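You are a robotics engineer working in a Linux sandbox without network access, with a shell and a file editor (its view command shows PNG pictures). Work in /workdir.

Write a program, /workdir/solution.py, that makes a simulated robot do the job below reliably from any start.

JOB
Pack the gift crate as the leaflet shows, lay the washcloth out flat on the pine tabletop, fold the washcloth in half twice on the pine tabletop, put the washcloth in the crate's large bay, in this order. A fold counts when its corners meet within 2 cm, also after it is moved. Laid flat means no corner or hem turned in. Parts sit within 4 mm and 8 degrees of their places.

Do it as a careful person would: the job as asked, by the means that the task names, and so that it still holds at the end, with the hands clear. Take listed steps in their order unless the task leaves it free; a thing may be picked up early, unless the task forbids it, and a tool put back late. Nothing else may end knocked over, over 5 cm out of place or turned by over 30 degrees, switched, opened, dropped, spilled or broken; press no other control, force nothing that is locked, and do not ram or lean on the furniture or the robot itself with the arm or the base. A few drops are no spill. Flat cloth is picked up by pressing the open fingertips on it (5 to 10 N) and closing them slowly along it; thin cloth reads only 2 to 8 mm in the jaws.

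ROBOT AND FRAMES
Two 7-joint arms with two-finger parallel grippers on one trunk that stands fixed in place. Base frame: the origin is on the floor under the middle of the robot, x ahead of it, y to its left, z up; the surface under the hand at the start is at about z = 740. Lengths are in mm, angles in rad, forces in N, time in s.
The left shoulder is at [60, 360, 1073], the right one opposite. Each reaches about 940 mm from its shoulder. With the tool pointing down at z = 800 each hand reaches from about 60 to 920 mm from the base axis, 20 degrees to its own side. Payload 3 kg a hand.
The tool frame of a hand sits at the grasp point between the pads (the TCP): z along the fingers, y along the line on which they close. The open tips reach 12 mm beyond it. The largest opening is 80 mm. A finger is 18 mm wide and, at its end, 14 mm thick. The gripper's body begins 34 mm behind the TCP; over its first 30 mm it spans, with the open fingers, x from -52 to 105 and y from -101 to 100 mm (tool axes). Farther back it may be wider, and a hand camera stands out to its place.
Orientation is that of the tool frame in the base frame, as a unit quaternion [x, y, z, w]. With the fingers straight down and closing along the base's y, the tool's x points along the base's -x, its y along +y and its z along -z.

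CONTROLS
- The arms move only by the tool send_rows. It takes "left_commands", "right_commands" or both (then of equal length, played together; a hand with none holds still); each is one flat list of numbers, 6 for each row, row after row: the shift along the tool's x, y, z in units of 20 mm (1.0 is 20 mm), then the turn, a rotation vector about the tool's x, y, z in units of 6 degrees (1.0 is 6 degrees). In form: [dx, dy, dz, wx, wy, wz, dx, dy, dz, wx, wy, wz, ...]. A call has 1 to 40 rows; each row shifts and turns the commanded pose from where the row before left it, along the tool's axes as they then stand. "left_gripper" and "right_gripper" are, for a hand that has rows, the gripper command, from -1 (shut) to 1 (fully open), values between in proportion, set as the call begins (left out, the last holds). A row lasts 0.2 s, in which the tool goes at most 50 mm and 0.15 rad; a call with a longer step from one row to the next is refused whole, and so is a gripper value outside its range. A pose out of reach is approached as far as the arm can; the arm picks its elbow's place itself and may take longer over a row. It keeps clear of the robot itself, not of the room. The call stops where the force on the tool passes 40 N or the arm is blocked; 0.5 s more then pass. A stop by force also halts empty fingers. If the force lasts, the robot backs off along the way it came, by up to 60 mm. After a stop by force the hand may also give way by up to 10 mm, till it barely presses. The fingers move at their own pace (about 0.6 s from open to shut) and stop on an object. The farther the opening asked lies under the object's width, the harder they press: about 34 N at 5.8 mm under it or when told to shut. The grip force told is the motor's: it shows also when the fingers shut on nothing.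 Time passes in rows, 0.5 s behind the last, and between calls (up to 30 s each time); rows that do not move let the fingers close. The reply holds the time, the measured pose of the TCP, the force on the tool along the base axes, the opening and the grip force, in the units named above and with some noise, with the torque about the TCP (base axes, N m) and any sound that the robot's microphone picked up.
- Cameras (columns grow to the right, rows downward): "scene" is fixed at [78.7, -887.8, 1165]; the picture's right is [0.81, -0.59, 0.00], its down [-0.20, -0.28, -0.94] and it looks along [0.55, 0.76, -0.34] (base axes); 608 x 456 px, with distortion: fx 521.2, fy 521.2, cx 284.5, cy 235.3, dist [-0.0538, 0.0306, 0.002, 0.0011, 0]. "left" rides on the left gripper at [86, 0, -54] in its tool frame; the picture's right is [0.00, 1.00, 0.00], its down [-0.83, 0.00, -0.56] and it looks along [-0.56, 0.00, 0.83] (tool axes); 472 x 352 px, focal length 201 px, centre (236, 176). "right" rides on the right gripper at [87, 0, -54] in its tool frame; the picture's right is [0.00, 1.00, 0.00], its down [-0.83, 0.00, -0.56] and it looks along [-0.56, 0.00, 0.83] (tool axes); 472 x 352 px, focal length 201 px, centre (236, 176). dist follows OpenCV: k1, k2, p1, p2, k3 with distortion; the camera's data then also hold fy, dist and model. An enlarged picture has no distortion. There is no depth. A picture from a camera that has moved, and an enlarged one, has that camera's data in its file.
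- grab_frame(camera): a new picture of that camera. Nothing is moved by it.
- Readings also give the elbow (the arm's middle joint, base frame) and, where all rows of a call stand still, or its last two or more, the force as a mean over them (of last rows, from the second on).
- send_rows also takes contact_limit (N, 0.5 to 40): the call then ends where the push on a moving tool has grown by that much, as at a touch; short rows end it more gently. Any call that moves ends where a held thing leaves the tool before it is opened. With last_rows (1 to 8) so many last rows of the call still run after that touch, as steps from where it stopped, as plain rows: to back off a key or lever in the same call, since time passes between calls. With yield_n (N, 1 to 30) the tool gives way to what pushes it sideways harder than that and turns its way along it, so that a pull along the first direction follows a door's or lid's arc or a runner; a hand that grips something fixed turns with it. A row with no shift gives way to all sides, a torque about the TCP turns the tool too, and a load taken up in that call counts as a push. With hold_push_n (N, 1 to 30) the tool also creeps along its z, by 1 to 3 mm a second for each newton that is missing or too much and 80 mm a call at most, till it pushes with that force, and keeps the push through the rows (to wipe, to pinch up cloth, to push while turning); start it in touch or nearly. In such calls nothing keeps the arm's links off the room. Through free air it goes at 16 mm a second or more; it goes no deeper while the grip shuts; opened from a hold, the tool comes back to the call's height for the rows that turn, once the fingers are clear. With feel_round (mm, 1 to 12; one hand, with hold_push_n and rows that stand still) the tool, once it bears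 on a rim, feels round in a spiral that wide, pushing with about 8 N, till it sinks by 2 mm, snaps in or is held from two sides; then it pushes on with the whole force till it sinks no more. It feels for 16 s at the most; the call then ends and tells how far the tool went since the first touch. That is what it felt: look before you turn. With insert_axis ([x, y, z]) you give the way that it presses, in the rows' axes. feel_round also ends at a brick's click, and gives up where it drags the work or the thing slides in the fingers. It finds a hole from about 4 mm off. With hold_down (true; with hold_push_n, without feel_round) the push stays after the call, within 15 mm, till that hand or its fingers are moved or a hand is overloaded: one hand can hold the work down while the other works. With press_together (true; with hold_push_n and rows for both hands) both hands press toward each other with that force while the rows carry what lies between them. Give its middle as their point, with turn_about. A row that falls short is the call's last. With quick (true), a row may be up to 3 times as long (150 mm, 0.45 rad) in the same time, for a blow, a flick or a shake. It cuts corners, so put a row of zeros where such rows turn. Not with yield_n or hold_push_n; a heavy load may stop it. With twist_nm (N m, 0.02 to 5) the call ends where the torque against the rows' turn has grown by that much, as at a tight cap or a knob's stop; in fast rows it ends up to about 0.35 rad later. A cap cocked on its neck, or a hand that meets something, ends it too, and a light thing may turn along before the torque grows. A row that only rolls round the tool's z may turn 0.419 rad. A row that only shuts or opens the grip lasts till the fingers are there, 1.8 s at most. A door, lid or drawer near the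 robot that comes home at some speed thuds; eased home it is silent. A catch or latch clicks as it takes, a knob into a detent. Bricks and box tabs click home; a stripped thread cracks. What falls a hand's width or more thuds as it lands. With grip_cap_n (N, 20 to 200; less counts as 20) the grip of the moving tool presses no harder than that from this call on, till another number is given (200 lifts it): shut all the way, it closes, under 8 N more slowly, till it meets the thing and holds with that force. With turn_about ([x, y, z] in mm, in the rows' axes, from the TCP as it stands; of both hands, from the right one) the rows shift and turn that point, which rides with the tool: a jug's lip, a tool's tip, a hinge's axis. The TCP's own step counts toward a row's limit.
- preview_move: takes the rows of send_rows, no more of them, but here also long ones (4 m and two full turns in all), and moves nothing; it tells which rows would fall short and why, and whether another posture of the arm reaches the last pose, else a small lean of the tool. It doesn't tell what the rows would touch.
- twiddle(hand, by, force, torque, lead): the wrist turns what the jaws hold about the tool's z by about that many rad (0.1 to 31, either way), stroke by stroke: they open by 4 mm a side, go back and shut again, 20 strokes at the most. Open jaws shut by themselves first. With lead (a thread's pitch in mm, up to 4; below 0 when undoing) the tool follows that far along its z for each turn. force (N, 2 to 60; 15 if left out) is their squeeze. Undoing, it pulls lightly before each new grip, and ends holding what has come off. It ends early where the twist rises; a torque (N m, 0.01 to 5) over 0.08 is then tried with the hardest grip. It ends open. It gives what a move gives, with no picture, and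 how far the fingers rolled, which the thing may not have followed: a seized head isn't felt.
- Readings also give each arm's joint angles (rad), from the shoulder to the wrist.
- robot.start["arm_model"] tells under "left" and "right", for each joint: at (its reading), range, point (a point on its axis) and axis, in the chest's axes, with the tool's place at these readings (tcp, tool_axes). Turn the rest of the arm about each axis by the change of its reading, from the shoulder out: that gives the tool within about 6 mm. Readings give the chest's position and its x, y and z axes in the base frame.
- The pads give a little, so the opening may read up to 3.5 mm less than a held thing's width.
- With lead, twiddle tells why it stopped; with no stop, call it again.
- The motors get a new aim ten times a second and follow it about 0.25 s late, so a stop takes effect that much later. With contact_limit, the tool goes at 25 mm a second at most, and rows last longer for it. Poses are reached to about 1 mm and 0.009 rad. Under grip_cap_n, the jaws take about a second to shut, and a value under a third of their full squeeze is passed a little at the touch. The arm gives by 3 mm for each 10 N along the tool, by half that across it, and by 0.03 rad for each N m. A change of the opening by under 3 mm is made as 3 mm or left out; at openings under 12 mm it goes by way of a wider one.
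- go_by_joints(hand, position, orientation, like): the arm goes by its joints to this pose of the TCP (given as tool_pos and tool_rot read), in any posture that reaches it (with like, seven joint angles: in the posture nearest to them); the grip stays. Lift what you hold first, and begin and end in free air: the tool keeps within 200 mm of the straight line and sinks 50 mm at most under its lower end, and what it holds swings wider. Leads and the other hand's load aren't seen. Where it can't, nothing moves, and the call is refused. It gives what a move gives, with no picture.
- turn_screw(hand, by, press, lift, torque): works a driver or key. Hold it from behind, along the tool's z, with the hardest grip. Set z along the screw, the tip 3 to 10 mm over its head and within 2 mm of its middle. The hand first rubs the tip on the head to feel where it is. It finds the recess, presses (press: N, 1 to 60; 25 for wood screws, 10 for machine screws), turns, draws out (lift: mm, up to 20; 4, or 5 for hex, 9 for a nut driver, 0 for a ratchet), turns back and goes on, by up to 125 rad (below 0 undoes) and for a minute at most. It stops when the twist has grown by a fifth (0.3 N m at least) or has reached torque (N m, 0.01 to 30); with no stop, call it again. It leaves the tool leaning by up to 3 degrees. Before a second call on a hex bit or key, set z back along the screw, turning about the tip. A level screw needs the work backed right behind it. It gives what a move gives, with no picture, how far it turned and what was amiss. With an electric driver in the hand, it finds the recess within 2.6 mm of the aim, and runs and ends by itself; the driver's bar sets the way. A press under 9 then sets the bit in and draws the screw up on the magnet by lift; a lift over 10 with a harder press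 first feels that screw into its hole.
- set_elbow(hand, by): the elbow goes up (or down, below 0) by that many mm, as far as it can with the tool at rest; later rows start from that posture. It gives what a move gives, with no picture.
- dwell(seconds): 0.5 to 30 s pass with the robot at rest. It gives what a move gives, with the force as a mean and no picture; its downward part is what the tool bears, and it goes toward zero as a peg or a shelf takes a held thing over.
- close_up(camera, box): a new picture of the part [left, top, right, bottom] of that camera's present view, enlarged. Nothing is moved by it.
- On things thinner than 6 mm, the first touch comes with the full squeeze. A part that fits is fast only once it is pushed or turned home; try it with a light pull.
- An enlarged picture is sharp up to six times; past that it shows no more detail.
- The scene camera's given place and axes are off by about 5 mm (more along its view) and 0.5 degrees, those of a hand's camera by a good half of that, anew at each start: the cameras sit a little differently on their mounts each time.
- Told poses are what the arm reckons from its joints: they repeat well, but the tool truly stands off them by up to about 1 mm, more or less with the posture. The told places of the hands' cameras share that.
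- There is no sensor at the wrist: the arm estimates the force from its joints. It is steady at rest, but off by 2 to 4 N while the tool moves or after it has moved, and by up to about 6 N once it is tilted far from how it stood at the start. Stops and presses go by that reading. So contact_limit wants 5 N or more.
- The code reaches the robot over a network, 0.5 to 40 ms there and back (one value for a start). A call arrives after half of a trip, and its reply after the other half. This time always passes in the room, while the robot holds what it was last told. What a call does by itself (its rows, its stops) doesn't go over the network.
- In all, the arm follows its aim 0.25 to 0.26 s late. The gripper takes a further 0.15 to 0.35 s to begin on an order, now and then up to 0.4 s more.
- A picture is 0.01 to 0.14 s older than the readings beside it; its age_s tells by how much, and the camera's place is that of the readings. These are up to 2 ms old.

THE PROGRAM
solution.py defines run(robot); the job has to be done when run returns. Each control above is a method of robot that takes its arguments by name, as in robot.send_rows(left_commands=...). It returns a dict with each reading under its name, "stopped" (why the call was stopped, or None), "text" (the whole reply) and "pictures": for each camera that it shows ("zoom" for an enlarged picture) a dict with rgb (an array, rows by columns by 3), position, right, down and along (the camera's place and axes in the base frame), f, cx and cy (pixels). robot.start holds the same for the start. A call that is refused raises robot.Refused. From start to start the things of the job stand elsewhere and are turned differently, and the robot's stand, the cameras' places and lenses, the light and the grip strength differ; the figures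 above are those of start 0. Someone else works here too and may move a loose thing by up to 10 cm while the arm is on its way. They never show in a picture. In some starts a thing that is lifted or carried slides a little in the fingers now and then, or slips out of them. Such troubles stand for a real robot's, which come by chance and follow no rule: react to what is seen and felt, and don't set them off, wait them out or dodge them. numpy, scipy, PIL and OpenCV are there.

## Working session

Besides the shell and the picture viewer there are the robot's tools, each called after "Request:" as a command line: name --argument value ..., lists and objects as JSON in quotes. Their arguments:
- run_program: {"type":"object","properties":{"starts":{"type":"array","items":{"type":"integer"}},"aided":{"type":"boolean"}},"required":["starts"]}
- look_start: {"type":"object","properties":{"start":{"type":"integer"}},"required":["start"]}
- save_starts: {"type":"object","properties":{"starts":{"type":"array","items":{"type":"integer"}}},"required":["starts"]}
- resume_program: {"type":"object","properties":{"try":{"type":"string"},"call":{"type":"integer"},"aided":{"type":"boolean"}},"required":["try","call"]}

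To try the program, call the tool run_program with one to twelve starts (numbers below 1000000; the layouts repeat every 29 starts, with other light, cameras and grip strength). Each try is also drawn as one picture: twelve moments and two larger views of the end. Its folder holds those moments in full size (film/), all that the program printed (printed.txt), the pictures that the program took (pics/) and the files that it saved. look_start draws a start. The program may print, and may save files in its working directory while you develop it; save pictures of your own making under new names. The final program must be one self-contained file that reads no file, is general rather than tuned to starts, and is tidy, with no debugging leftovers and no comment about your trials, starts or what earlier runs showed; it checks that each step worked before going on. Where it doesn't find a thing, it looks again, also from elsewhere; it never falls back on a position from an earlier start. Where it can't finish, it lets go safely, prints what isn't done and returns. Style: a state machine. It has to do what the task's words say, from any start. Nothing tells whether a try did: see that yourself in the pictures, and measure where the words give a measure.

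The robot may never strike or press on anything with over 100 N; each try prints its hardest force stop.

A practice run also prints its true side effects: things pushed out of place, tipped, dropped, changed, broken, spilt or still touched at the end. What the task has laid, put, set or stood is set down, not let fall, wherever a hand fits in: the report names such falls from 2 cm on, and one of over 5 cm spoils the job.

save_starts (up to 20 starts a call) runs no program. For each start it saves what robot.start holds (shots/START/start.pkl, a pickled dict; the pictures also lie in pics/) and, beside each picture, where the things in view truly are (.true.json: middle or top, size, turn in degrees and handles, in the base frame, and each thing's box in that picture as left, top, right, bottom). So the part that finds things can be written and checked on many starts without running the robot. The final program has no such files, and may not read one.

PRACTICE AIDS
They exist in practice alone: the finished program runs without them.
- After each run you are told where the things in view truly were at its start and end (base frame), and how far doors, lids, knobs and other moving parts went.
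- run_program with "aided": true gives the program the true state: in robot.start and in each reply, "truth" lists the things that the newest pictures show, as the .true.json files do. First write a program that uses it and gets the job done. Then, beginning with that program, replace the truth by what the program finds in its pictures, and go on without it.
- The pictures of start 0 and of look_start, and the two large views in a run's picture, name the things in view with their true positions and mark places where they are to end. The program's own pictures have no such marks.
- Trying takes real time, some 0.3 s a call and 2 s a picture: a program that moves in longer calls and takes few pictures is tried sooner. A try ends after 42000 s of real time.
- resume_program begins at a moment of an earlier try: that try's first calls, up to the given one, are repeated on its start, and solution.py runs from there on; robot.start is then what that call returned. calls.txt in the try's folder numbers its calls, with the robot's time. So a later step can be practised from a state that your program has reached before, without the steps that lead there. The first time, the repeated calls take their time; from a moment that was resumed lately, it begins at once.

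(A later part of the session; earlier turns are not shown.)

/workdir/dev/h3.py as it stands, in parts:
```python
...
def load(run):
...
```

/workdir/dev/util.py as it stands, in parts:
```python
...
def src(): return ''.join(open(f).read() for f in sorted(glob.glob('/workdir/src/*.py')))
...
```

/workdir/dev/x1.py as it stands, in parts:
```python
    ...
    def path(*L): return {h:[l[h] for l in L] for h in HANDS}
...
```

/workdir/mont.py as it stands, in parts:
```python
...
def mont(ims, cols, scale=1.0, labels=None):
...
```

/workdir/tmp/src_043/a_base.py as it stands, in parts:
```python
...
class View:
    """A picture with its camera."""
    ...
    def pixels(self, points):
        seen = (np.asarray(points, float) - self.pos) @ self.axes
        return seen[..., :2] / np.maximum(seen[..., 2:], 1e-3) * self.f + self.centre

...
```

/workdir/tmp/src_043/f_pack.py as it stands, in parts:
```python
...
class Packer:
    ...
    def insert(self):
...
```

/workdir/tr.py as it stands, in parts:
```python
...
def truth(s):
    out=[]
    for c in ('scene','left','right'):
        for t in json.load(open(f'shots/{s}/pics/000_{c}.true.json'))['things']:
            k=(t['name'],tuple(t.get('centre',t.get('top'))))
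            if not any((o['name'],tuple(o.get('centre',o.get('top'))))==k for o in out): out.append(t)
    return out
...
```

```bash
cd /workdir && cat src/b_see.py && ls runs/044_start345/pics | sed -n 1,140p | tr '\n' ' '
```

```text
# ---------------------------------------------------------------- seeing edges

def strokes(corners, length=4.0, closed=False, trim=0.0):
    """A line through the corners, cut into short strokes (n x 2 x 3); `trim` is left out at each corner."""
    corners = np.asarray(corners, float)
    cut = []
    for a, b in itertools.pairwise(np.vstack([corners, corners[:1]]) if closed else corners):
        a, b = a + unit(b - a) * trim, b - unit(b - a) * trim
        cut += itertools.pairwise(np.linspace(a, b, int(np.linalg.norm(b - a) / length + 1.99)))
    return np.array(cut)


def ring(xy, radius, height, count=28, start=0.0, sweep=360.0):
    """Strokes along a level circle, counter-clockwise."""
    radius /= np.cos(np.radians(sweep / count / 2))
    points = np.r_[xy, height] + radius * np.pad(heading(start + np.linspace(0, sweep, count + 1)).T, ((0, 0), (0, 1)))
    return np.stack([points[:-1], points[1:]], 1)


def rectangle(xy, half, height):
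    """The corners of a level rectangle, counter-clockwise."""
    return np.c_[np.add(xy, np.multiply(half, [(1, 1), (-1, 1), (-1, -1), (1, -1)])), [height] * 4]


def axes_round(direction):
    """Three axes, as rows, of which the last has this direction."""
    aside = unit(np.cross(UP + [1e-3, 0, 0], direction))
    return np.array([aside, np.cross(unit(direction), aside), unit(direction)])


def placed(points, spot):
    """Points of a thing's own frame, with the thing at the spot (x, y, yaw, height of its foot)."""
    return np.asarray(points, float) @ about_z(spot[2]).T + at(spot, spot[3])


def own_frame(points, spot):
    return (np.asarray(points, float) - at(spot, spot[3])) @ about_z(spot[2])


class Edges:
    """Where a picture shows an edge near each stroke of an outline.

    In an image of one channel the edge has to rise to the stroke's right; in one of several any change counts.
    """
    CONTRAST = 0.025

    def __init__(self, view, image, outline, reach):
        self.view = view
        ends = view.pixels(outline)
        along = ends[:, 1] - ends[:, 0]
        self.normal = along[:, ::-1] * [-1, 1] / np.maximum(np.linalg.norm(along, axis=1, keepdims=True), 1e-6)
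        self.scale = (outline.mean(1) - view.pos) @ view.axes[:, 2] / view.f
        blur = max(0.3, 0.7 * np.median(self.scale))
        step = blur / 2
        offsets = np.arange(-np.ceil(reach / step) - 5, np.ceil(reach / step) + 6) * step
        across = self.normal[:, None] * (offsets / self.scale[:, None])[..., None]
        profile = np.mean([view.read(image, (ends[:, 0] + along * share)[:, None] + across)
                           for share in (0.1, 0.3, 0.5, 0.7, 0.9)], 0)
        slope = ndimage.gaussian_filter1d(profile, 2.0, axis=1, order=1) / step
        slope = np.linalg.norm(slope, axis=2) if slope.ndim == 3 else slope
        peaks = (slope[:, 5:-5] >= slope[:, 4:-6]) & (slope[:, 5:-5] > slope[:, 6:-4]) & (slope[:, 5:-5] > 0)
        best = 5 + np.argmax(slope[:, 5:-5] * peaks * (1 - 0.4 * (offsets[5:-5] / reach) ** 2), 1)
        before, peak, after = (slope[np.arange(len(best)), best + k] for k in (-1, 0, 1))
        bend = np.maximum(2 * peak - before - after, 1e-9)
        shift = offsets[best] + step * np.clip((after - before) / (2 * bend), -1, 1)
        self.pixels = ends.mean(1) + self.normal * (shift / self.scale)[:, None]
        self.open = view.shows(outline.mean(1), 3.0)
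        self.strength = np.where(peaks.any(1) & self.open, peak, 0.0)
        self.distinct = self.strength * blur > self.CONTRAST * (1.0 if image.ndim == 3 else profile.mean(1))
        self.weight = np.minimum(1.0, self.strength / (np.percentile(self.strength[self.open], 70) + 1e-9)
                                 ) if self.open.any() else self.strength

    def misses(self, outline):
        """How far (mm) each stroke lies from its edge."""
        return np.sum((self.view.pixels(outline.mean(1)) - self.pixels) * self.normal, 1) * self.scale

    def hits(self, outline, within):
        return (np.abs(self.misses(outline)) < within) & self.distinct


def fit_outline(sights, place, guess, reaches, leeway):
    """Lay outlines on the edges in pictures.

    Each sight is (view, image, outline); place(parameters, view, outline) puts the outline in the base frame, and
    `leeway` is how far each parameter may stray. Returns them and the share of strokes that found their edge.
    """
    found = guess = np.array(guess, float)
    sights = [sight for sight in sights if len(sight[2]) >= 8]
    if not sights:
        return found, 0.0
    for reach in reaches:
        edges = [(Edges(view, image, place(found, view, own), reach), own) for view, image, own in sights]

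        def misfit(trial):
            misses = np.concatenate([e.misses(place(trial, e.view, own)) for e, own in edges]) / (reach / 4)
            damped = np.sign(misses) * np.sqrt(np.log1p(misses ** 2)) * np.concatenate([e.weight for e, _ in edges])
            return np.r_[damped, (trial - guess) / leeway]

        found = least_squares(misfit, found, x_scale=leeway, max_nfev=15).x
    hits = sum(e.hits(place(found, e.view, own), reaches[-1] / 2).sum() for e, own in edges)
    return found, hits / max(sum(e.open.sum() for e, _ in edges), 12)


def fit_spot(sights, spot, reaches, leeway):
    """Like fit_outline, for a thing that stands level."""
    found, share = fit_outline(sights, lambda trial, view, own: placed(own, np.r_[trial, spot[3]]),
                               spot[:3], reaches, leeway)
    return np.r_[found, spot[3]], share


# ---------------------------------------------------------------- seeing colours and shapes

def brightness(view):
    return view.rgb.astype(np.float32).mean(2)


def tones(view, blur=0.5):
    """Per pixel: lightness, redness and blueness as logarithms; the last two hardly change in shadow."""
    red, green, blue = np.moveaxis(np.log(cv2.GaussianBlur(view.rgb.astype(np.float32), (0, 0), blur) + 6), -1, 0)
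    return np.dstack([0.6 * green, 2 * (red - green), blue - green])


def ramp(values, low, high):
    return np.clip((values - low) / (high - low), 0, 1).astype(np.float32)


def colours(view, white):
    """How well each pixel matches each colour of the job, from 0 to 1; `white` is the camera's tone for white."""
    _, redness, blueness = np.moveaxis(tones(view, 1.0) - white, -1, 0)
    rosy = redness / 2 + 0.55 * blueness        # zero for white and for pine of any shade
    lit = ramp(brightness(view), 10, 22)
    unclipped = ramp(view.rgb.max(2).astype(float), 252, 244)
    return {
        "green": ramp(rosy, -0.2, -0.35) * ramp(blueness, 0.05, -0.05) * lit,
        "blue": ramp(blueness, 0.08, 0.18) * ramp(redness, -0.2, -0.4) * lit,
        "pink": ramp(rosy, 0.2, 0.35) * ramp(blueness, 0.0, 0.08) * ramp(redness / 2 - blueness, -0.02, 0.06) * lit,
        "purple": ramp(blueness, 0.1, 0.3) * ramp(redness, -0.25, -0.05) * lit
                  * ramp(blueness - redness / 2, -0.25, -0.1),
        "red": ramp(rosy, 0.25, 0.45) * ramp(blueness, 0.0, -0.08) * lit,
        "orange": ramp(blueness, -0.5, -0.65) * ramp(rosy, 0.1, 0.04) * lit,
        "white": ramp(np.hypot(redness / 2, blueness), 0.16, 0.07) * lit,
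        "pale": ramp(rosy, -0.01, -0.08) * ramp(rosy, -0.35, -0.22) * ramp(blueness, 0.0, -0.1) * lit
                * ramp(redness, 0.5, 0.35) * (0.6 + 0.4 * unclipped),
        "brown": ramp(rosy, 0.01, 0.08) * ramp(blueness, -0.15, -0.3) * lit,
        "pine": ramp(np.abs(rosy), 0.15, 0.09) * ramp(blueness, -0.14, -0.22) * unclipped + (1 - unclipped) * 0.8,
    }


def edge_directions(image, softness):
    """The gradient of a raster along x and y, with all but the faintest edges brought to the same strength."""
    slopes = np.stack([ndimage.gaussian_filter(image, 0.9, order=order) for order in ((1, 0), (0, 1))], -1)
    return slopes / (np.linalg.norm(slopes, axis=-1, keepdims=True) + softness)


def edge_fits(view, slopes, outline, shifts):
    """For each shift of an outline, how well it runs along the picture's edges; `slopes` are their directions."""
    along = np.diff(view.pixels(outline), axis=1)[:, 0]
    along /= np.linalg.norm(along, axis=1, keepdims=True) + 1e-6
    points = outline.mean(1) + shifts[:, None]
    down, right = np.moveaxis(view.sample(points, slopes), -1, 0)
    across, beside = down * along[:, 0] - right * along[:, 1], right * along[:, 0] + down * along[:, 1]
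    return np.mean((np.abs(across) - np.abs(beside)) * view.shows(points), 1)


def dark_lines(view, scale):
    """How much darker than its surroundings each place is, spread by a millimetre; `scale` is pixels to the mm."""
    grey = cv2.GaussianBlur(view.rgb.max(2), (0, 0), 0.15 * scale)
    darker = np.log(cv2.medianBlur(grey, int(1.5 * scale) * 2 + 1) + 6.0) - np.log(grey + 6.0)
    return cv2.GaussianBlur(ramp(darker, 0.02, 0.25), (0, 0), 0.8 * scale)


def mosaic(views, images, points):
    """The mean of what the views show at the points."""
    shown = [view.shows(points) & ~view.behind_fingers(points) for view in views]
    total = sum(view.sample(points, image) * own for view, image, own in zip(views, images, shown))
    return (total / np.maximum(sum(shown), 1)).astype(np.float32)


def match(grid, layers, radius, yaws, allowed=True):
    """The x, y and yaw at which a pattern fits best, and its score.

    Each layer is a raster and a function that gives its weights at points of the pattern's own frame.
    """
    cells = np.ceil(radius / grid.step)
    own = Grid([-cells * grid.step] * 2, [(cells + 0.5) * grid.step] * 2, grid.step)
    scores = np.array([sum(cv2.filter2D(raster, -1, weights(own.xy @ about_z(yaw)[:2, :2]).astype(np.float32),
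                                        borderType=cv2.BORDER_CONSTANT) for raster, weights in layers)
                       for yaw in yaws]) * allowed
    turn, *cell = np.unravel_index(np.argmax(scores), scores.shape)
    return np.r_[grid.xy[tuple(cell)], yaws[turn]], float(scores.max())


def box_distance(points, half, rounding=0.0):
    over = np.abs(points) - np.asarray(half) + rounding
    return np.linalg.norm(np.maximum(over, 0), axis=-1) + np.minimum(over.max(-1), 0) - rounding


def patch(half, rounding, between, weight):
    """Weights that average over the band lying `between` two distances from a rounded rectangle."""
    def weights(xy):
        distance = box_distance(xy, half, rounding)
        inside = (distance >= between[0]) & (distance <= between[1])
        return weight * inside / inside.sum()
    return weights


def stripe(low, high, half_width, weight):
    """Weights that average over a piece of the x axis."""
    middle = patch(((high - low) / 2, half_width), 0, (-99, 0), weight)
    return lambda xy: middle(xy - ((low + high) / 2, 0))


def disc(inner, outer, weight):
    return patch((0, 0), 0, (inner, outer), weight)


def border(places, values):
    """The place at which the values rise most sharply, and by how much."""
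    rise = ndimage.gaussian_filter1d(values, 1.5, order=1) * 1.5 * np.sqrt(2 * np.pi)
    return float(places[np.argmax(rise)]), float(rise.max())
000_left.json 000_left.png 000_right.json 000_right.png 000_scene.json 000_scene.png 004_right.json 004_right.png 005_left.json 005_left.png 008_zoom.json 008_zoom.png 010_zoom.json 010_zoom.png 013_zoom.json 013_zoom.png 015_zoom.json 015_zoom.png 018_zoom.json 018_zoom.png 020_zoom.json 020_zoom.png 023_zoom.json 023_zoom.png 025_zoom.json 025_zoom.png 029_zoom.json 029_zoom.png 032_zoom.json 032_zoom.png 034_zoom.json 034_zoom.png 037_zoom.json 037_zoom.png 039_zoom.json 039_zoom.png 042_zoom.json 042_zoom.png 044_zoom.json 044_zoom.png 046_zoom.json 046_zoom.png 049_zoom.json 049_zoom.png 055_zoom.json 055_zoom.png 067_zoom.json 067_zoom.png 074_zoom.json 074_zoom.png 081_zoom.json 081_zoom.png 088_zoom.json 088_zoom.png 095_zoom.json 095_zoom.png 1001_left.json 1001_left.png 1002_zoom.json 1002_zoom.png 1013_left.json 1013_left.png 1014_zoom.json 1014_zoom.png 101_zoom.json 101_zoom.png 1020_left.json 1020_left.png 1021_zoom.json 1021_zoom.png 1039_left.json 1039_left.png 1040_zoom.json 1040_zoom.png 1046_left.json 1046_left.png 1047_zoom.json 1047_zoom.png 1053_left.json 1053_left.png 1054_zoom.json 1054_zoom.png 1066_left.json 1066_left.png 1067_zoom.json 1067_zoom.png 1074_left.json 1074_left.png 1075_zoom.json 1075_zoom.png 1081_zoom.json 1081_zoom.png 1083_zoom.json 1083_zoom.png 108_zoom.json 108_zoom.png 1092_left.json 1092_left.png 1093_zoom.json 1093_zoom.png 1099_zoom.json 1099_zoom.png 1108_zoom.json 1108_zoom.png 1109_zoom.json 1109_zoom.png 114_zoom.json 114_zoom.png 121_zoom.json 121_zoom.png 126_zoom.json 126_zoom.png 133_zoom.json 133_zoom.png 139_zoom.json 139_zoom.png 146_zoom.json 146_zoom.png 148_zoom.json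 148_zoom.png 149_zoom.json 149_zoom.png 154_left.json 154_left.png 155_zoom.json 155_zoom.png 162_left.json 162_left.png 163_zoom.json 163_zoom.png 185_left.json 185_left.png 186_zoom.json 186_zoom.png 192_left.json 192_left.png 193_zoom.json 193_zoom.png 200_left.json 200_left.png 
```

```bash
cd /workdir && cat src/i_job.py && cat dev/h7.py | head -60; ls runs/044_start345 ; sed -n 1,50p runs/044_start345/calls.txt | cut -c1-160
```

```text
# ---------------------------------------------------------------- the state machine

class Job:
    """Each state is a method that returns the next state. Trouble in one leads to its recovery, a few times at most."""
    STEPS = "pack the crate", "lay the washcloth flat", "fold it once", "fold it twice", "put it in the bay"
    MOST_DETOURS = 20       # moves of parts that do not end in a seat

    def __init__(self, robot):
        self.robot, self.arms = robot, Arms(robot)
        self.scene = Scene(self.arms)
        self.packer, self.folder = Packer(self.scene), Folder(self.scene)
        self.shape = None       # the washcloth as last seen
        self.steps_done = self.detours = 0
        self.troubles = collections.Counter()

    def run(self):
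        recovery = {
            self.find_crate: (self.find_crate, 5), self.find_parts: (self.find_crate, 3),
            self.pick: (self.put_back, 14), self.carry: (self.put_back, 12), self.insert: (self.put_back, 10),
            self.set_down: (self.put_back, 10), self.nudge: (self.find_crate, 3),
            self.put_back: (self.find_crate, 5), self.check_crate: (self.find_crate, 3),
            self.spread: (self.free_hands, 16), self.shake_out: (self.free_hands, 6),
        }
        state = self.find_crate
        while state:
            try:
                state = state()
            except (Trouble, self.robot.Refused) as trouble:
                print(f"{state.__name__}: {trouble}")
                self.troubles[state] += 1
                fallback, most = recovery.get(state, (self.free_hands, 4))
                state = fallback if self.troubles[state] <= most else self.give_up
        undone = self.STEPS[self.steps_done:]
        print("Not done: " + ", ".join(undone) if undone else "The job is done.")

    def find_crate(self):
        scene, stood = self.scene, self.scene.crate.spot
        views = [scene.find_crate(self.troubles[self.find_crate]), self.arms.look("left")]
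        if scene.table is None:
            scene.calibrate("right")
            scene.find_bounds(views + scene.survey()[0])
        else:
            scene.view_of("right", scene.crate.insert_hull(), 0, 220)
            if not scene.sight_crate("right", 7.0):
                scene.crate.spot = stood
                raise Trouble("the crate does not show clearly")
        if "left" not in scene.calibrated:
            scene.calibrate("left")
            scene.sight_left_edge()
        return self.find_parts

    def find_parts(self):
        if self.troubles[self.insert] > 1:      # a packed part may be in the way
            self.packer.review_seats()
        self.scene.find_parts()
        return self.pick

    def pick(self):
        if not self.packer.plan():
            return self.nudge
        self.packer.pick()
        return self.carry if self.packer.move.final else self.set_down

    def set_down(self):
        self.packer.set_down()
        return self.after_detour(self.find_parts if self.packer.move.part.upright.upset else self.pick)

    def nudge(self):
        self.packer.nudge()
        return self.after_detour(self.find_crate)

    def after_detour(self, state):
        self.detours += 1
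        return state if self.detours <= self.MOST_DETOURS else self.give_up

    def carry(self):
        self.packer.carry()
        return self.insert

    def insert(self):
        self.packer.insert()
        return self.pick if self.packer.next_part() else self.check_crate

    def put_back(self):
        self.packer.put_back()
        return self.find_crate

    def confirm(self, step, worked=True):
        """Count the step as done, and those after it as still to do."""
        self.steps_done = self.STEPS.index(step) + bool(worked)
        if not worked:
            raise Trouble(f"it did not work to {step}")

    def check_crate(self):
        self.packer.review_seats()
        self.confirm("pack the crate", not self.packer.next_part())
        self.scene.park("right")
        return self.spread

    def spread(self):
        self.steps_done = 1
        self.folder.spread(self.shape or self.folder.survey())
        self.shape = self.folder.smooth()
        self.confirm("lay the washcloth flat", self.shape.is_flat())
        return self.fold_once

    def fold_once(self):
        self.folder.fold_once(self.shape)
        self.shape = self.folder.survey(6.0)
        self.confirm("fold it once", self.shape.is_strip())
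        return self.turn_strip

    def turn_strip(self):
        self.folder.turn_strip(self.shape)
        self.shape = self.folder.survey(6.0)
        self.confirm("fold it once", self.shape.is_strip())
        return self.fold_twice

    def fold_twice(self):
        self.folder.fold_twice(self.shape)
        self.shape = self.folder.survey(15.0)
        self.confirm("fold it twice", self.shape.is_packet())
        return self.stow

    def stow(self):
        self.folder.stow(self.shape)
        self.shape = self.folder.view_bay()
        self.confirm("put it in the bay", self.shape.is_packet(8.0) and self.folder.in_bay(self.shape))
        return self.finish

    def free_hands(self):
        """Let go of the washcloth and go on from the shape that it has; after two failures on one shape, begin anew."""
        self.folder.let_go()
        self.shape = self.folder.survey(6.0)
        if self.shape.is_flat():
            self.confirm("lay the washcloth flat")
            return self.fold_once
        if self.shape.line[:, 1].min() < self.folder.crate_side() - 20:
            return self.shake_out
        if self.steps_done == 3 and self.shape.is_strip() and self.troubles[self.fold_twice] % 2:
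            return self.fold_twice
        if self.steps_done == 4 and self.shape.is_packet() and self.troubles[self.stow] % 2:
            return self.stow
        laid_ends = self.folder.laid_ends
        hopeful = self.troubles[self.spread] % 2 and (laid_ends is None or self.shape.shows_whole_hem(laid_ends))
        return self.spread if hopeful or not self.shape.is_crumpled() else self.shake_out

    def shake_out(self):
        self.steps_done = 1
        self.shape = self.folder.shake_out(self.shape)
        self.troubles[self.spread] += self.troubles[self.spread] % 2
        return self.spread

    def give_up(self):
        with contextlib.suppress(Trouble, self.robot.Refused):
            self.folder.let_go() if self.steps_done else self.packer.put_back()
        return self.finish

    def finish(self):
        for hand in HANDS:
            with contextlib.suppress(Trouble, self.robot.Refused):
                self.scene.park(hand)


def run(robot):
    Job(robot).run()
import sys,re; sys.path.insert(0,'dev')
from h3 import *
def cals(d):
    f=d+'/cal.pk'
    if not os.path.exists(f):
        out={}
        P={int(x[-7:-4]):lp(x) for x in sorted(glob.glob(d+'/c[0-9]*.pkl'))[:20]}
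        t=[t for p in P.values() for t in truth(p,'pine gift crate')][0]
        for h in HANDS:
            k=[n for n in P if P[n]['cam']==h][1:6]; cr=Crate(leaflet_parts()); cr.spot=np.r_[t['centre'][:2],0,0]
            vs=[View(P[n]) for n in k]; spot,mount,_=cr.calibrate(vs,[[Gripper(*pose_of(P[n],h))] for n in k])
            seam=placed(strokes([(98,-85,35),(98,85,35)]),spot)
            out[h]=mount,np.median([v.sample(seam,tones(v)).reshape(-1,3) for v in vs],(0,1))*[0,1,1]+[0,-.05,.1]
        pickle.dump(out,open(f,'wb'))
    return pickle.load(open(f,'rb'))
def sightings(d):
    """(picture number, part name, logged spot, share) for crate sightings while carrying"""
    out=[]; part=None; last=None; held=False
    for l in open(d+'/printed.txt'):
        if l.startswith('PLAN'): part=re.match(r'PLAN (.*) (left|right)',l)[1]
        if l.startswith('check_crate'): break
        m=re.match(r'\s+#(\d+) close_up',l)
        if m: last=int(m[1])
        if 'grip_cap' in l: held=True
        if l.startswith('  crate') and held:
            v=[float(x) for x in re.findall(r'-?\d+\.?\d*',l)]; out.append((last,part,np.array(v[:4]),v[4])); held=False
    return out
if __name__=='__main__':
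  ims=[];lab=[]
  for d in sorted(glob.glob('runs/019_*')):
    s=d.split('start')[1]; C=cals(d); o=s
    for n,name,spot,share in sightings(d):
        p=lp(d+'/c%03d.pkl'%n); t=truth(p,'pine gift crate') or truth(p,"crate's large bay")
        if not t: o+=' %s ?'%name[:3]; continue
        t=t[0]; c=np.array(t.get('centre') or t.get('top'))[:2]+((64.5,0) if 'bay' in t['name'] else 0)
        e=spot[:2]-c; o+=' %s %.1f,%.1f,%.1f %.2f|'%(name[:3],*e,spot[2],share)
        if (abs(e).max()>3 or share<0.5) and len(ims)<8 and lab.count(s)<2:
            v=View(p,C[p['cam']][0]); im=np.uint8(np.clip(v.rgb[...,::-1]*(230/np.percentile(v.rgb,99)),0,255))
            ims.append(im); lab.append(s)
    print(o)
  cv2.imwrite('tmp/a.png',mont(ims,4,0.9,lab))
calls.txt
film
film.png
pics
printed.txt
solution.py
1 1.8 s send_rows
2 3.2 s go_by_joints
3 4.5 s send_rows
4 4.6 s grab_frame
5 6.6 s grab_frame
6 8.7 s send_rows
7 8.7 s close_up
8 10.2 s send_rows
9 10.2 s close_up
10 13.6 s send_rows
11 13.6 s close_up
12 16.8 s send_rows
13 16.8 s close_up
14 19.1 s send_rows
15 19.1 s close_up
16 23.6 s send_rows
17 23.6 s close_up
18 24.9 s send_rows
19 24.9 s close_up
20 27.2 s send_rows
21 27.2 s close_up
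22 30.8 s send_rows
23 34.1 s send_rows
24 34.1 s close_up
25 35.8 s send_rows
26 35.8 s close_up
27 39.4 s send_rows
28 39.4 s close_up
29 42.7 s send_rows
30 42.8 s close_up
31 44.4 s send_rows
32 44.4 s close_up
33 50.8 s send_rows
34 50.8 s close_up
35 53.8 s send_rows
36 53.8 s close_up
37 55.1 s send_rows
38 55.1 s close_up
39 64.2 s send_rows
40 64.2 s close_up
41 66.5 s send_rows
42 67.6 s send_rows
43 68.9 s send_rows
44 72.5 s send_rows
45 72.5 s close_up
46 73.3 s send_rows
47 81.8 s send_rows
48 87.5 s send_rows
49 88.2 s send_rows
50 90.5 s send_rows
```

```bash
cd /workdir && cat dev/util.py && sed -n 1,200p src/a_base.py
```

```text
import sys,glob,pickle,os
sys.path[:0]=['/workdir','/workdir/dev']
import numpy as np, cv2
from mont import mont
np.set_printoptions(precision=2,suppress=True,linewidth=170)
def src(): return ''.join(open(f).read() for f in sorted(glob.glob('/workdir/src/*.py')))
def lp(f):
    p=pickle.load(open(f,'rb')); p['rgb']=cv2.imdecode(p['rgb'],1); return p
def rundir(n):
    n,_,s=str(n).partition('.')
    return sorted(glob.glob('/workdir/runs/%03d_*'%int(n)+('t'+s if s else '')))[0]
def overlay(v,lines,size=440,pad=8,gain=True):
    px=np.vstack([v.pixels(l).reshape(-1,2) for l in lines if len(l)]); lo=np.maximum(px.min(0)-pad,-5); hi=np.minimum(px.max(0)+pad,[477,357]); k=size/max(hi-lo)
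    im=cv2.warpAffine(v.rgb[...,::-1],np.array([[k,0,-lo[0]*k],[0,k,-lo[1]*k]]),tuple(np.int32((hi-lo)*k)),flags=cv2.INTER_CUBIC)
    if gain: im=np.uint8(np.clip(im*(230/max(np.percentile(im,99),1)),0,255))
    for l,c in zip(lines,((0,255,0),(255,0,255),(255,255,0),(0,0,255))):
        for a in (v.pixels(l.mean(1))-lo)*k: cv2.circle(im,tuple(np.int32(a*16)),18,c,-1,cv2.LINE_AA,4)
    return im
import collections
import contextlib
import functools
import itertools

import cv2
import numpy as np
from scipy import ndimage
from scipy.optimize import least_squares
from scipy.spatial.transform import Rotation

HANDS = ("left", "right")
SHOULDER = {"left": np.array([60.0, 360.0, 1073.0]), "right": np.array([60.0, -360.0, 1073.0])}
TABLE_Z = 740.0
TIP = 12.0                      # fingertips beyond the TCP
CAMERA = np.array([86.0, 0.0, -54.0])   # in the tool frame
UPPER_ARM, FOREARM = 326.6, 392.8
FOREARM_CRANK = 0.212           # between the forearm's axis and the line from elbow to wrist
WRIST_BEND = 12.0               # a straighter wrist may flip over
WRIST_REACH = 706.0             # shoulder to wrist, a little short of the straight arm
WRIST_ROOM = 280.0              # the least that the wrist stays ahead of the shoulder
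WRIST_ROLL = (-3.648, 2.077)    # range of the last joint
ELBOW_ROLL = 0.45               # of the third joint, with the elbow up and a little out
DOWN = np.diag([-1.0, 1.0, -1.0])
UP = np.array([0.0, 0.0, 1.0])


class Trouble(Exception):
    """A step did not work; the state machine decides whether to try it again."""


# ---------------------------------------------------------------- geometry

def other(hand):
    return HANDS[hand == "left"]


def unit(v):
    return np.asarray(v, float) / max(np.linalg.norm(v), 1e-9)


def wrap(angle, period=360.0):
    return (angle + period / 2) % period - period / 2


def bearing(v):
    return float(np.degrees(np.arctan2(v[1], v[0])))


def heading(angle):
    return np.array([np.cos(np.radians(angle)), np.sin(np.radians(angle))])


def about_z(angle):
    return Rotation.from_euler("z", angle, degrees=True).as_matrix()


def at(xy, height):
    """The point that lies so high above the tabletop."""
    return np.array([xy[0], xy[1], TABLE_Z + height])


class Pose:
    """A tool pose: position, yaw from the straight-down stance, and the way the fingers lean (degrees)."""

    def __init__(self, pos, yaw=0.0, lean=(0.0, 0.0)):
        self.pos, self.yaw, self.lean = np.array(pos, float), float(yaw), np.array(lean, float)

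    @classmethod
    def from_matrix(cls, pos, rot, yaw_near):
        lean = unit(rot[:2, 2]) * np.degrees(np.arccos(np.clip(-rot[2, 2], -1, 1)))
        turn = cls(pos, 0, lean).tilt.T @ rot @ DOWN
        return cls(pos, yaw_near + wrap(bearing(turn[:, 0]) - yaw_near), lean)

    @property
    def tilt(self):
        return Rotation.from_rotvec(np.radians([self.lean[1], -self.lean[0], 0])).as_matrix()

    @property
    def rot(self):
        return self.tilt @ about_z(self.yaw) @ DOWN

    def shifted(self, by):
        return Pose(self.pos + np.pad(np.asarray(by, float), (0, 3 - len(by))), self.yaw, self.lean)

    def raised_to(self, height):
        return Pose(at(self.pos, height), self.yaw, self.lean)

    def toward(self, other, share):
        return Pose(self.pos + (other.pos - self.pos) * share, self.yaw + (other.yaw - self.yaw) * share,
                    self.lean + (other.lean - self.lean) * share)

    def place(self, points):
        """Points of the tool frame in the base frame."""
        return np.asarray(points, float) @ self.rot.T + self.pos


def yaw_range(hand, pos, margin=14.0):
    """The yaws that the wrist allows at a place."""
    out = bearing(np.asarray(pos)[:2] - SHOULDER[hand][:2])
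    low, high = np.degrees(WRIST_ROLL) if hand == "left" else -np.degrees(WRIST_ROLL[::-1])
    return out + low + margin, out + high - margin


def allowed_yaws(hand, pos, yaw, period=360.0, margin=14.0):
    low, high = yaw_range(hand, pos, margin)
    return list(np.arange(low + (yaw - low) % period, high, period))


def wrist_bend(wrist, along):
    """How far (degrees) the tool is bent down or aside from the forearm, with the elbow up."""
    far, out = np.linalg.norm(wrist), unit(wrist[:2])
    elbow = np.arccos(np.clip((FOREARM ** 2 + far ** 2 - UPPER_ARM ** 2) / (2 * FOREARM * far), -1, 1))
    forearm = np.arccos(-wrist[2] / far) - elbow - FOREARM_CRANK
    aside = np.arcsin(abs(along[1] * out[0] - along[0] * out[1]))
    return np.degrees(forearm - np.arctan2(along[:2] @ out, -along[2]) + 0.6 * aside)


def reach_left(hand, pose):
    """How much farther the arm could stretch, draw in or straighten its wrist; below zero the pose is out of reach."""
    along = pose.rot[:, 2]
    flange = pose.pos - 207.0 * along - SHOULDER[hand]
    wrist = flange - 88.0 * unit(flange - along * (flange @ along))
    return min(WRIST_REACH - np.linalg.norm(wrist), flange[0] - WRIST_ROOM,
               3.0 * (wrist_bend(wrist, along) - WRIST_BEND))


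def leaned_to_reach(hand, pose, most=50.0):
    """The pose with the fingers leaned away from the shoulder just as far as the reach needs."""
    out = unit((pose.pos - SHOULDER[hand])[:2])
    leaned = (Pose(pose.pos, pose.yaw, pose.lean + out * angle) for angle in np.arange(0.0, most + 1, 2.0))
    return max(leaned, key=lambda p: min(reach_left(hand, p), 0.0))


def viewing_pose(hand, target, yaw, distance, pitch=0.0):
    """A pose in reach from which the hand's camera has the target in the clear part of its picture."""
    out = unit((target - SHOULDER[hand])[:2])
    sight = CAMERA + distance * unit([-0.33, 0.0, 0.95])
    poses = (Pose(target, yaw, heading(yaw) * pitch + out * angle) for angle in sorted(range(-30, 50, 2), key=abs))
    return max((pose.shifted(-pose.rot @ sight) for pose in poses), key=lambda pose: min(reach_left(hand, pose), 15.0))


class View:
    """A picture with its camera."""

    def __init__(self, picture, mount=None):
        self.rgb = picture["rgb"]
        self.f, self.centre = picture["f"], np.array([picture["cx"], picture["cy"]]) - 0.5
        self.told_pos = np.array(picture["position"], float)
        axes = np.column_stack([picture[k] for k in ("right", "down", "along")])
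        self.told_axes = Rotation.from_matrix(axes).as_matrix()
        self.correct(np.zeros(6) if mount is None else mount)

    def correct(self, mount):
        """Apply the camera's error on its mount: a shift and a turn in its own axes."""
        self.pos = self.told_pos + self.told_axes @ mount[:3]
        self.axes = self.told_axes @ Rotation.from_rotvec(mount[3:]).as_matrix()

    def pixels(self, points):
        seen = (np.asarray(points, float) - self.pos) @ self.axes
        return seen[..., :2] / np.maximum(seen[..., 2:], 1e-3) * self.f + self.centre

    def shows(self, points, margin=0.0):
        px = self.pixels(points)
        return np.all((px >= margin) & (px <= np.array(self.rgb.shape[1::-1]) - 1 - margin), -1)

    def behind_fingers(self, points):
        """Whether the points lie in the part of the picture that the hand itself takes up."""
        seen = (np.asarray(points, float) - self.pos) @ self.axes
        return seen[..., 1] > 0.2 * seen[..., 2]

    @staticmethod
    def read(image, pixels):
        px = np.clip(pixels, -1e4, 1e4).astype(np.float32)
        return cv2.remap(image, px[..., 0], px[..., 1], cv2.INTER_LINEAR, borderMode=cv2.BORDER_REPLICATE)

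    def sample(self, points, image=None):
        return self.read(self.rgb if image is None else image, self.pixels(points))


class Grid:
    """A raster over the table: rows run along x, columns along y."""

    def __init__(self, low, high, step=1.0):
        self.low, self.step = np.array(low, float), step
        self.xy = np.stack(np.meshgrid(*(np.arange(a, b, step) for a, b in zip(low, high)), indexing="ij"), -1)

    def level(self, height):
        return np.concatenate([self.xy, np.full_like(self.xy[..., :1], TABLE_Z + height)], -1)

    def to_table(self, cells):
        """OpenCV's (column, row) as (x, y)."""
        return np.asarray(cells, float)[..., ::-1] * self.step + self.low

    def read(self, image, xy):
        cells = np.moveaxis((np.asarray(xy, float) - self.low) / self.step, -1, 0)
        return ndimage.map_coordinates(image.astype(np.float32), cells.reshape(2, -1), order=1).reshape(cells.shape[1:])


# ---------------------------------------------------------------- the robot
```

```bash
cd /workdir && cat > tmp/le1.py <<'E'
import sys; sys.path.insert(0,'dev')
from util import *
import json
exec(src())
def lpj(f):
    j=json.load(open(f[:-4]+'.json')); j['rgb']=cv2.imread(f)[...,::-1].copy(); return j
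print(json.load(open('runs/044_start345/pics/046_zoom.json')))
ims=[];lab=[]
for s in (345,344,343,340):
  for n in ('042','044','046'):
    f=f'runs/044_start{s}/pics/{n}_zoom.png'
    if os.path.exists(f): ims.append(cv2.imread(f)); lab.append(f'{s} {n}')
cv2.imwrite('tmp/a.png',mont(ims,3,0.9,lab))
E
python3 tmp/le1.py; cat tr.py | head -30; sed -n 200,317p src/a_base.py
```

```text
{'position': [613.6, -344.8, 1104.4], 'right': [-0.9944, 0.1064, 0.0006], 'down': [0.1007, 0.9384, 0.3308], 'along': [0.0346, 0.3289, -0.9438], 'f': 274.9, 'cx': 317.4, 'cy': 240.8, 'age_s': 0.02}
import json,pickle,numpy as np
def truth(s):
    out=[]
    for c in ('scene','left','right'):
        for t in json.load(open(f'shots/{s}/pics/000_{c}.true.json'))['things']:
            k=(t['name'],tuple(t.get('centre',t.get('top'))))
            if not any((o['name'],tuple(o.get('centre',o.get('top'))))==k for o in out): out.append(t)
    return out
if __name__=='__main__':
  for names in (["pine tabletop","pine gift crate","leaflet","crate divider"],["bubble bath bottle","lip balm","guest soap","gift ball"]):
    print(names)
    for s in range(29):
        T=truth(s)
        print(s,' | '.join(','.join(str(int(v)) for v in t.get('centre',t.get('top'))[:3 if n=='pine tabletop' else 2])+(' y%d'%t['yaw'] if n not in('gift ball','lip balm') else '') for n in names for t in T if t['name']==n))
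  for s in range(29):
    t=[t for t in truth(s) if t['name']=='washcloth'][0]
    d=pickle.load(open(f'shots/{s}/start.pkl','rb'))
    print(s,np.int32(t['centre']),np.int32(t['own_corners']).tolist(),t['top_z'],t['lies_open'],np.int32(d['left_tool_pos']),np.int32(d['right_tool_pos']),np.int32(d['pictures']['scene']['position']))
  print(set((t['name'],tuple(t.get('size',[]))) for s in range(29) for t in truth(s)))
# ---------------------------------------------------------------- the robot

class Arms:
    """The robot's controls in terms of poses in the base frame."""

    def __init__(self, robot):
        self.robot, self.now = robot, robot.start
        self.mount = {hand: np.zeros(6) for hand in HANDS}
        self.aim = {hand: self.pose(hand) for hand in HANDS}    # where the next rows begin
        self.readings = dict.fromkeys(HANDS, 1)                 # how many readings that rests on

    def pose(self, hand):
        pos = np.array(self.now[hand + "_tool_pos"])
        roll = np.degrees(self.now[hand + "_joint angles"][6])
        near = bearing(pos - SHOULDER[hand]) + (roll if hand == "left" else -roll)
        return Pose.from_matrix(pos, Rotation.from_quat(self.now[hand + "_tool_rot"]).as_matrix(), near)

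    def gap(self, hand):
        return self.now[hand + "_finger_gap"]

    def force(self, hand):
        return np.array(self.now.get(hand + "_mean force", self.now[hand + "_wrist_force"]))

    def height(self, hand):
        return self.pose(hand).pos[2] - TABLE_Z

    def send(self, poses, gap=None, **options):
        """Play one row for each pose, with one hand or both; returns why the call was stopped, if it was."""
        for hand, own in poses.items():
            options[hand + "_commands"] = self.rows([self.aim[hand]] + own)
            opening = gap.get(hand) if isinstance(gap, dict) else gap
            if opening is not None:
                options[hand + "_gripper"] = float(np.clip(opening / 40.0 - 1, -1, 1))
        self.now = self.robot.send_rows(**options)
        stopped = self.now["stopped"] or ("out of reach" if "out of reach" in self.now["text"] else None)
        for hand, own in poses.items():
            self.track(hand, None if stopped or "hold_push_n" in options else own[-1])
        return stopped

    def track(self, hand, goal):
        """Each move ends a little off its aim, so the aim is averaged over the readings since the last stop."""
        read = self.pose(hand)
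        if goal is None or np.linalg.norm(goal.pos - read.pos) + abs(goal.yaw - read.yaw) > 2.5:
            self.aim[hand], self.readings[hand] = read, 0
        elif goal is not self.aim[hand]:
            self.readings[hand] = min(self.readings[hand] + 1, 5)
            self.aim[hand] = goal.toward(read, 1 / self.readings[hand])

    def wait(self, hands, rows=1, **options):
        return self.send({hand: [self.aim[hand]] * rows for hand in ([hands] if hands in HANDS else hands)}, **options)

    def shut(self, hands, gap, force, **options):
        """Close the jaws; a stop by force halts the fingers halfway, so they are then told again."""
        if self.wait(hands, gap=gap, grip_cap_n=force, **options):
            self.wait(hands, gap=gap)

    def move(self, paths, step=46.0, rest=0, **options):
        """Lead the hands in step through their waypoints; `step` is mm a row, for all legs or for each."""
        paths = {hand: [path] if isinstance(path, Pose) else list(path) for hand, path in paths.items()}
        legs = max(map(len, paths.values()))
        paths = {hand: [self.aim[hand]] + path + path[-1:] * (legs - len(path)) for hand, path in paths.items()}
        poses = {hand: [] for hand in paths}
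        for leg, length in enumerate(np.broadcast_to(step, legs)):
            ends = [path[leg:leg + 2] for path in paths.values()]
            count = int(np.ceil(max(max(np.linalg.norm(b.pos - a.pos) / length, 0.1,
                                        (abs(b.yaw - a.yaw) + np.linalg.norm(b.lean - a.lean)) / 8.4)
                                    for a, b in ends)))
            for hand, (a, b) in zip(paths, ends):
                poses[hand] += [a.toward(b, (k + 1) / count) for k in range(count)]
        poses = {hand: own + own[-1:] * rest for hand, own in poses.items()}
        for first in range(0, max(map(len, poses.values())), 40):
            stopped = self.send({hand: own[first:first + 40] for hand, own in poses.items()}, **options)
            if stopped:
                return stopped
        return None

    def relax(self, hand):
        """Bring an elbow that has wandered aside back up; the tool has to be in free air."""
        joints, pose = np.array(self.now[hand + "_joint angles"]), self.pose(hand)
        if abs(joints[2] - ELBOW_ROLL) > 0.5:
            joints[[0, 2, 4]] = joints[0] + joints[2] - ELBOW_ROLL, ELBOW_ROLL, 0.0
            with contextlib.suppress(self.robot.Refused):
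                self.now = self.robot.go_by_joints(hand=hand, position=pose.pos.tolist(), like=joints.tolist(),
                                                   orientation=list(self.now[hand + "_tool_rot"]))
                self.track(hand, None)

    @staticmethod
    def rows(poses):
        rows = []
        for a, b in itertools.pairwise(poses):
            shift = a.rot.T @ (b.pos - a.pos)
            turn = Rotation.from_matrix(a.rot.T @ b.rot).as_rotvec()
            shift *= min(1.0, 49.5 / max(np.linalg.norm(shift), 1e-9))
            turn *= min(1.0, 0.149 / max(np.linalg.norm(turn), 1e-9))
            rows += np.round(np.r_[shift / 20.0, np.degrees(turn) / 6.0], 6).tolist()
        return rows

    def look(self, hand, points=None, margin=6.0):
        """A picture from a hand's camera, enlarged to the given points if there are any."""
        if points is None:
            return View(self.robot.grab_frame(camera=hand)["pictures"][hand], self.mount[hand])
        whole = self.camera_at(hand, self.pose(hand))
        size = np.array(whole.rgb.shape[1::-1])
        px = whole.pixels(points)
        low = np.clip(px.min(0) - margin, 0, size - 24)
        high = np.clip(px.max(0) + margin, low + 24, size)
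        reply = self.robot.close_up(camera=hand, box=[int(v) for v in np.r_[low, high]])
        return View(reply["pictures"]["zoom"], self.mount[hand])

    def camera_at(self, hand, pose):
        """Where a hand's camera would be, with the tool at this pose."""
        start = self.robot.start
        view = View(start["pictures"][hand])
        turn = pose.rot @ Rotation.from_quat(start[hand + "_tool_rot"]).as_matrix().T
        view.told_pos = pose.pos + turn @ (view.told_pos - start[hand + "_tool_pos"])
        view.told_axes = turn @ view.told_axes
        view.correct(self.mount[hand])
        return view
```

View /workdir/tmp/a.png

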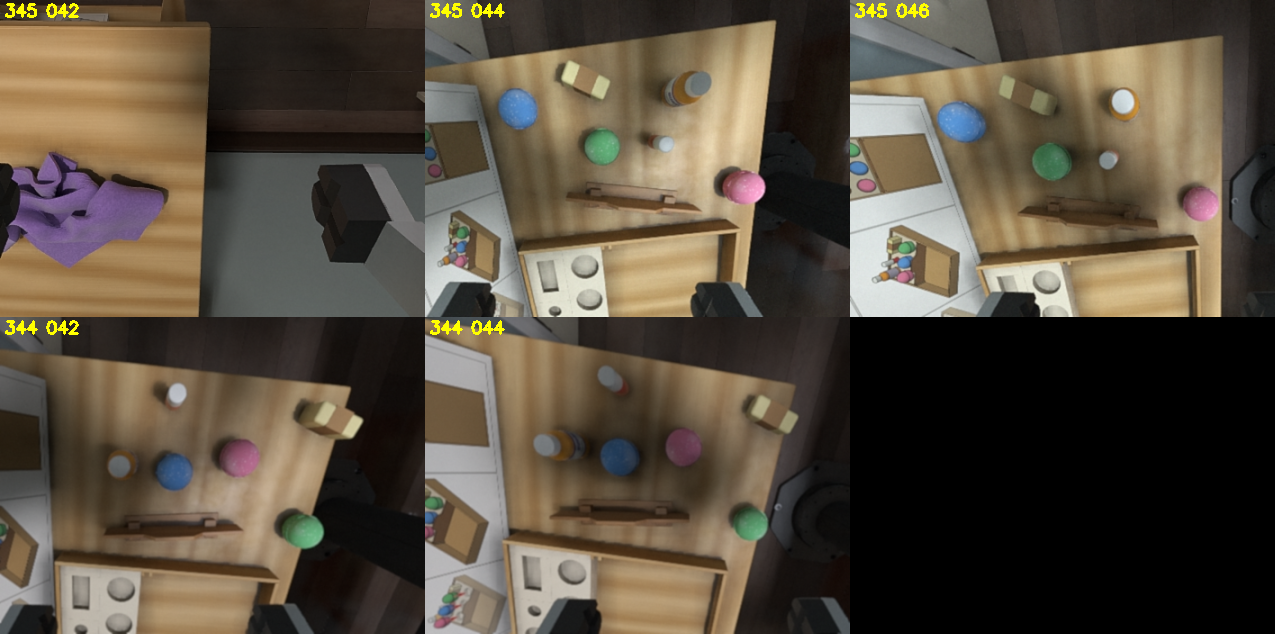

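```bash
cd /workdir && cat > dev/le.py <<'E'
import sys; sys.path.insert(0,'dev')
from util import *
import json
exec(src())
from tr import truth
def lpj(f):
    j=json.load(open(f[:-4]+'.json')); j['rgb']=cv2.imread(f)[...,::-1].copy(); return j
def tab(s):
    T=truth(s%29); c=[t for t in T if t['name']=='pine gift crate'][0]['centre']; t=[t for t in T if t['name']=='pine tabletop'][0]
    return c,t
def edgepic(d):
    for f in sorted(glob.glob(d+'/pics/0[3-6]?_zoom.json')):
        j=json.load(open(f))
        if j['position'][1]>370 and abs(j['position'][2]-1120)<60 and abs(j['right'][1])>0.99: return f[:-5]+'.png'
if __name__=='__main__':
    ims=[];lab=[]
    for d in sorted(glob.glob('runs/04[34]_*'))[-12:]+['runs/032_start284']:
        s=int(d.split('start')[1]); f=edgepic(d)
        if not f: print(d,'none'); continue
        c,t=tab(s); v=View(lpj(f)); L=c[1]+495
        im=cv2.imread(f)
        for y,col in ((L,(0,255,0)),(L+13,(0,0,255))):
            for x in range(300,900,25):
                p=v.pixels([x,y,740.]); cv2.circle(im,tuple(np.int32(p)),1,col,-1)
        print(d,f[-12:],v.pos,L,t.get('top'),t.get('size'))
        ims.append(im[:200]); lab.append(str(s))
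    cv2.imwrite('tmp/a.png',mont(ims,3,1.0,lab))
E
python3 dev/le.py; cat mont.py
```

```text
import cv2, numpy as np, sys
def mont(ims, cols, scale=1.0, labels=None):
    ims=[cv2.imread(i) if isinstance(i,str) else i for i in ims]
    ims=[cv2.resize(i,None,fx=scale,fy=scale,interpolation=cv2.INTER_AREA if scale<1 else cv2.INTER_CUBIC) if scale!=1 else i.copy() for i in ims]
    h=max(i.shape[0] for i in ims); w=max(i.shape[1] for i in ims)
    rows=(len(ims)+cols-1)//cols
    o=np.zeros((rows*h,cols*w,3),np.uint8)
    for k,i in enumerate(ims):
        if i.ndim==2: i=cv2.cvtColor(i,cv2.COLOR_GRAY2BGR)
        if labels: cv2.putText(i,str(labels[k]),(4,16),0,0.55,(0,255,255),2)
        o[k//cols*h:k//cols*h+i.shape[0],k%cols*w:k%cols*w+i.shape[1]]=i
    return o
if __name__=='__main__':
    out,cols,scale=sys.argv[1],int(sys.argv[2]),float(sys.argv[3])
    fs=sys.argv[4:]
    cv2.imwrite(out,mont(fs,cols,scale,[f.replace('/pics','').replace('.png','')[-24:] for f in fs]))Traceback (most recent call last):
  File "/workdir/dev/le.py", line 20, in <module>
    c,t=tab(s); v=View(lpj(f)); L=c[1]+495
        ~~~^^^
  File "/workdir/dev/le.py", line 9, in tab
    T=truth(s%29); c=[t for t in T if t['name']=='pine gift crate'][0]['centre']; t=[t for t in T if t['name']=='pine tabletop'][0]
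                     ~~~~~~~~~~~~~~~~~~~~~~~~~~~~~~~~~~~~~~~~~~~~~~^^^
IndexError: list index out of range
```

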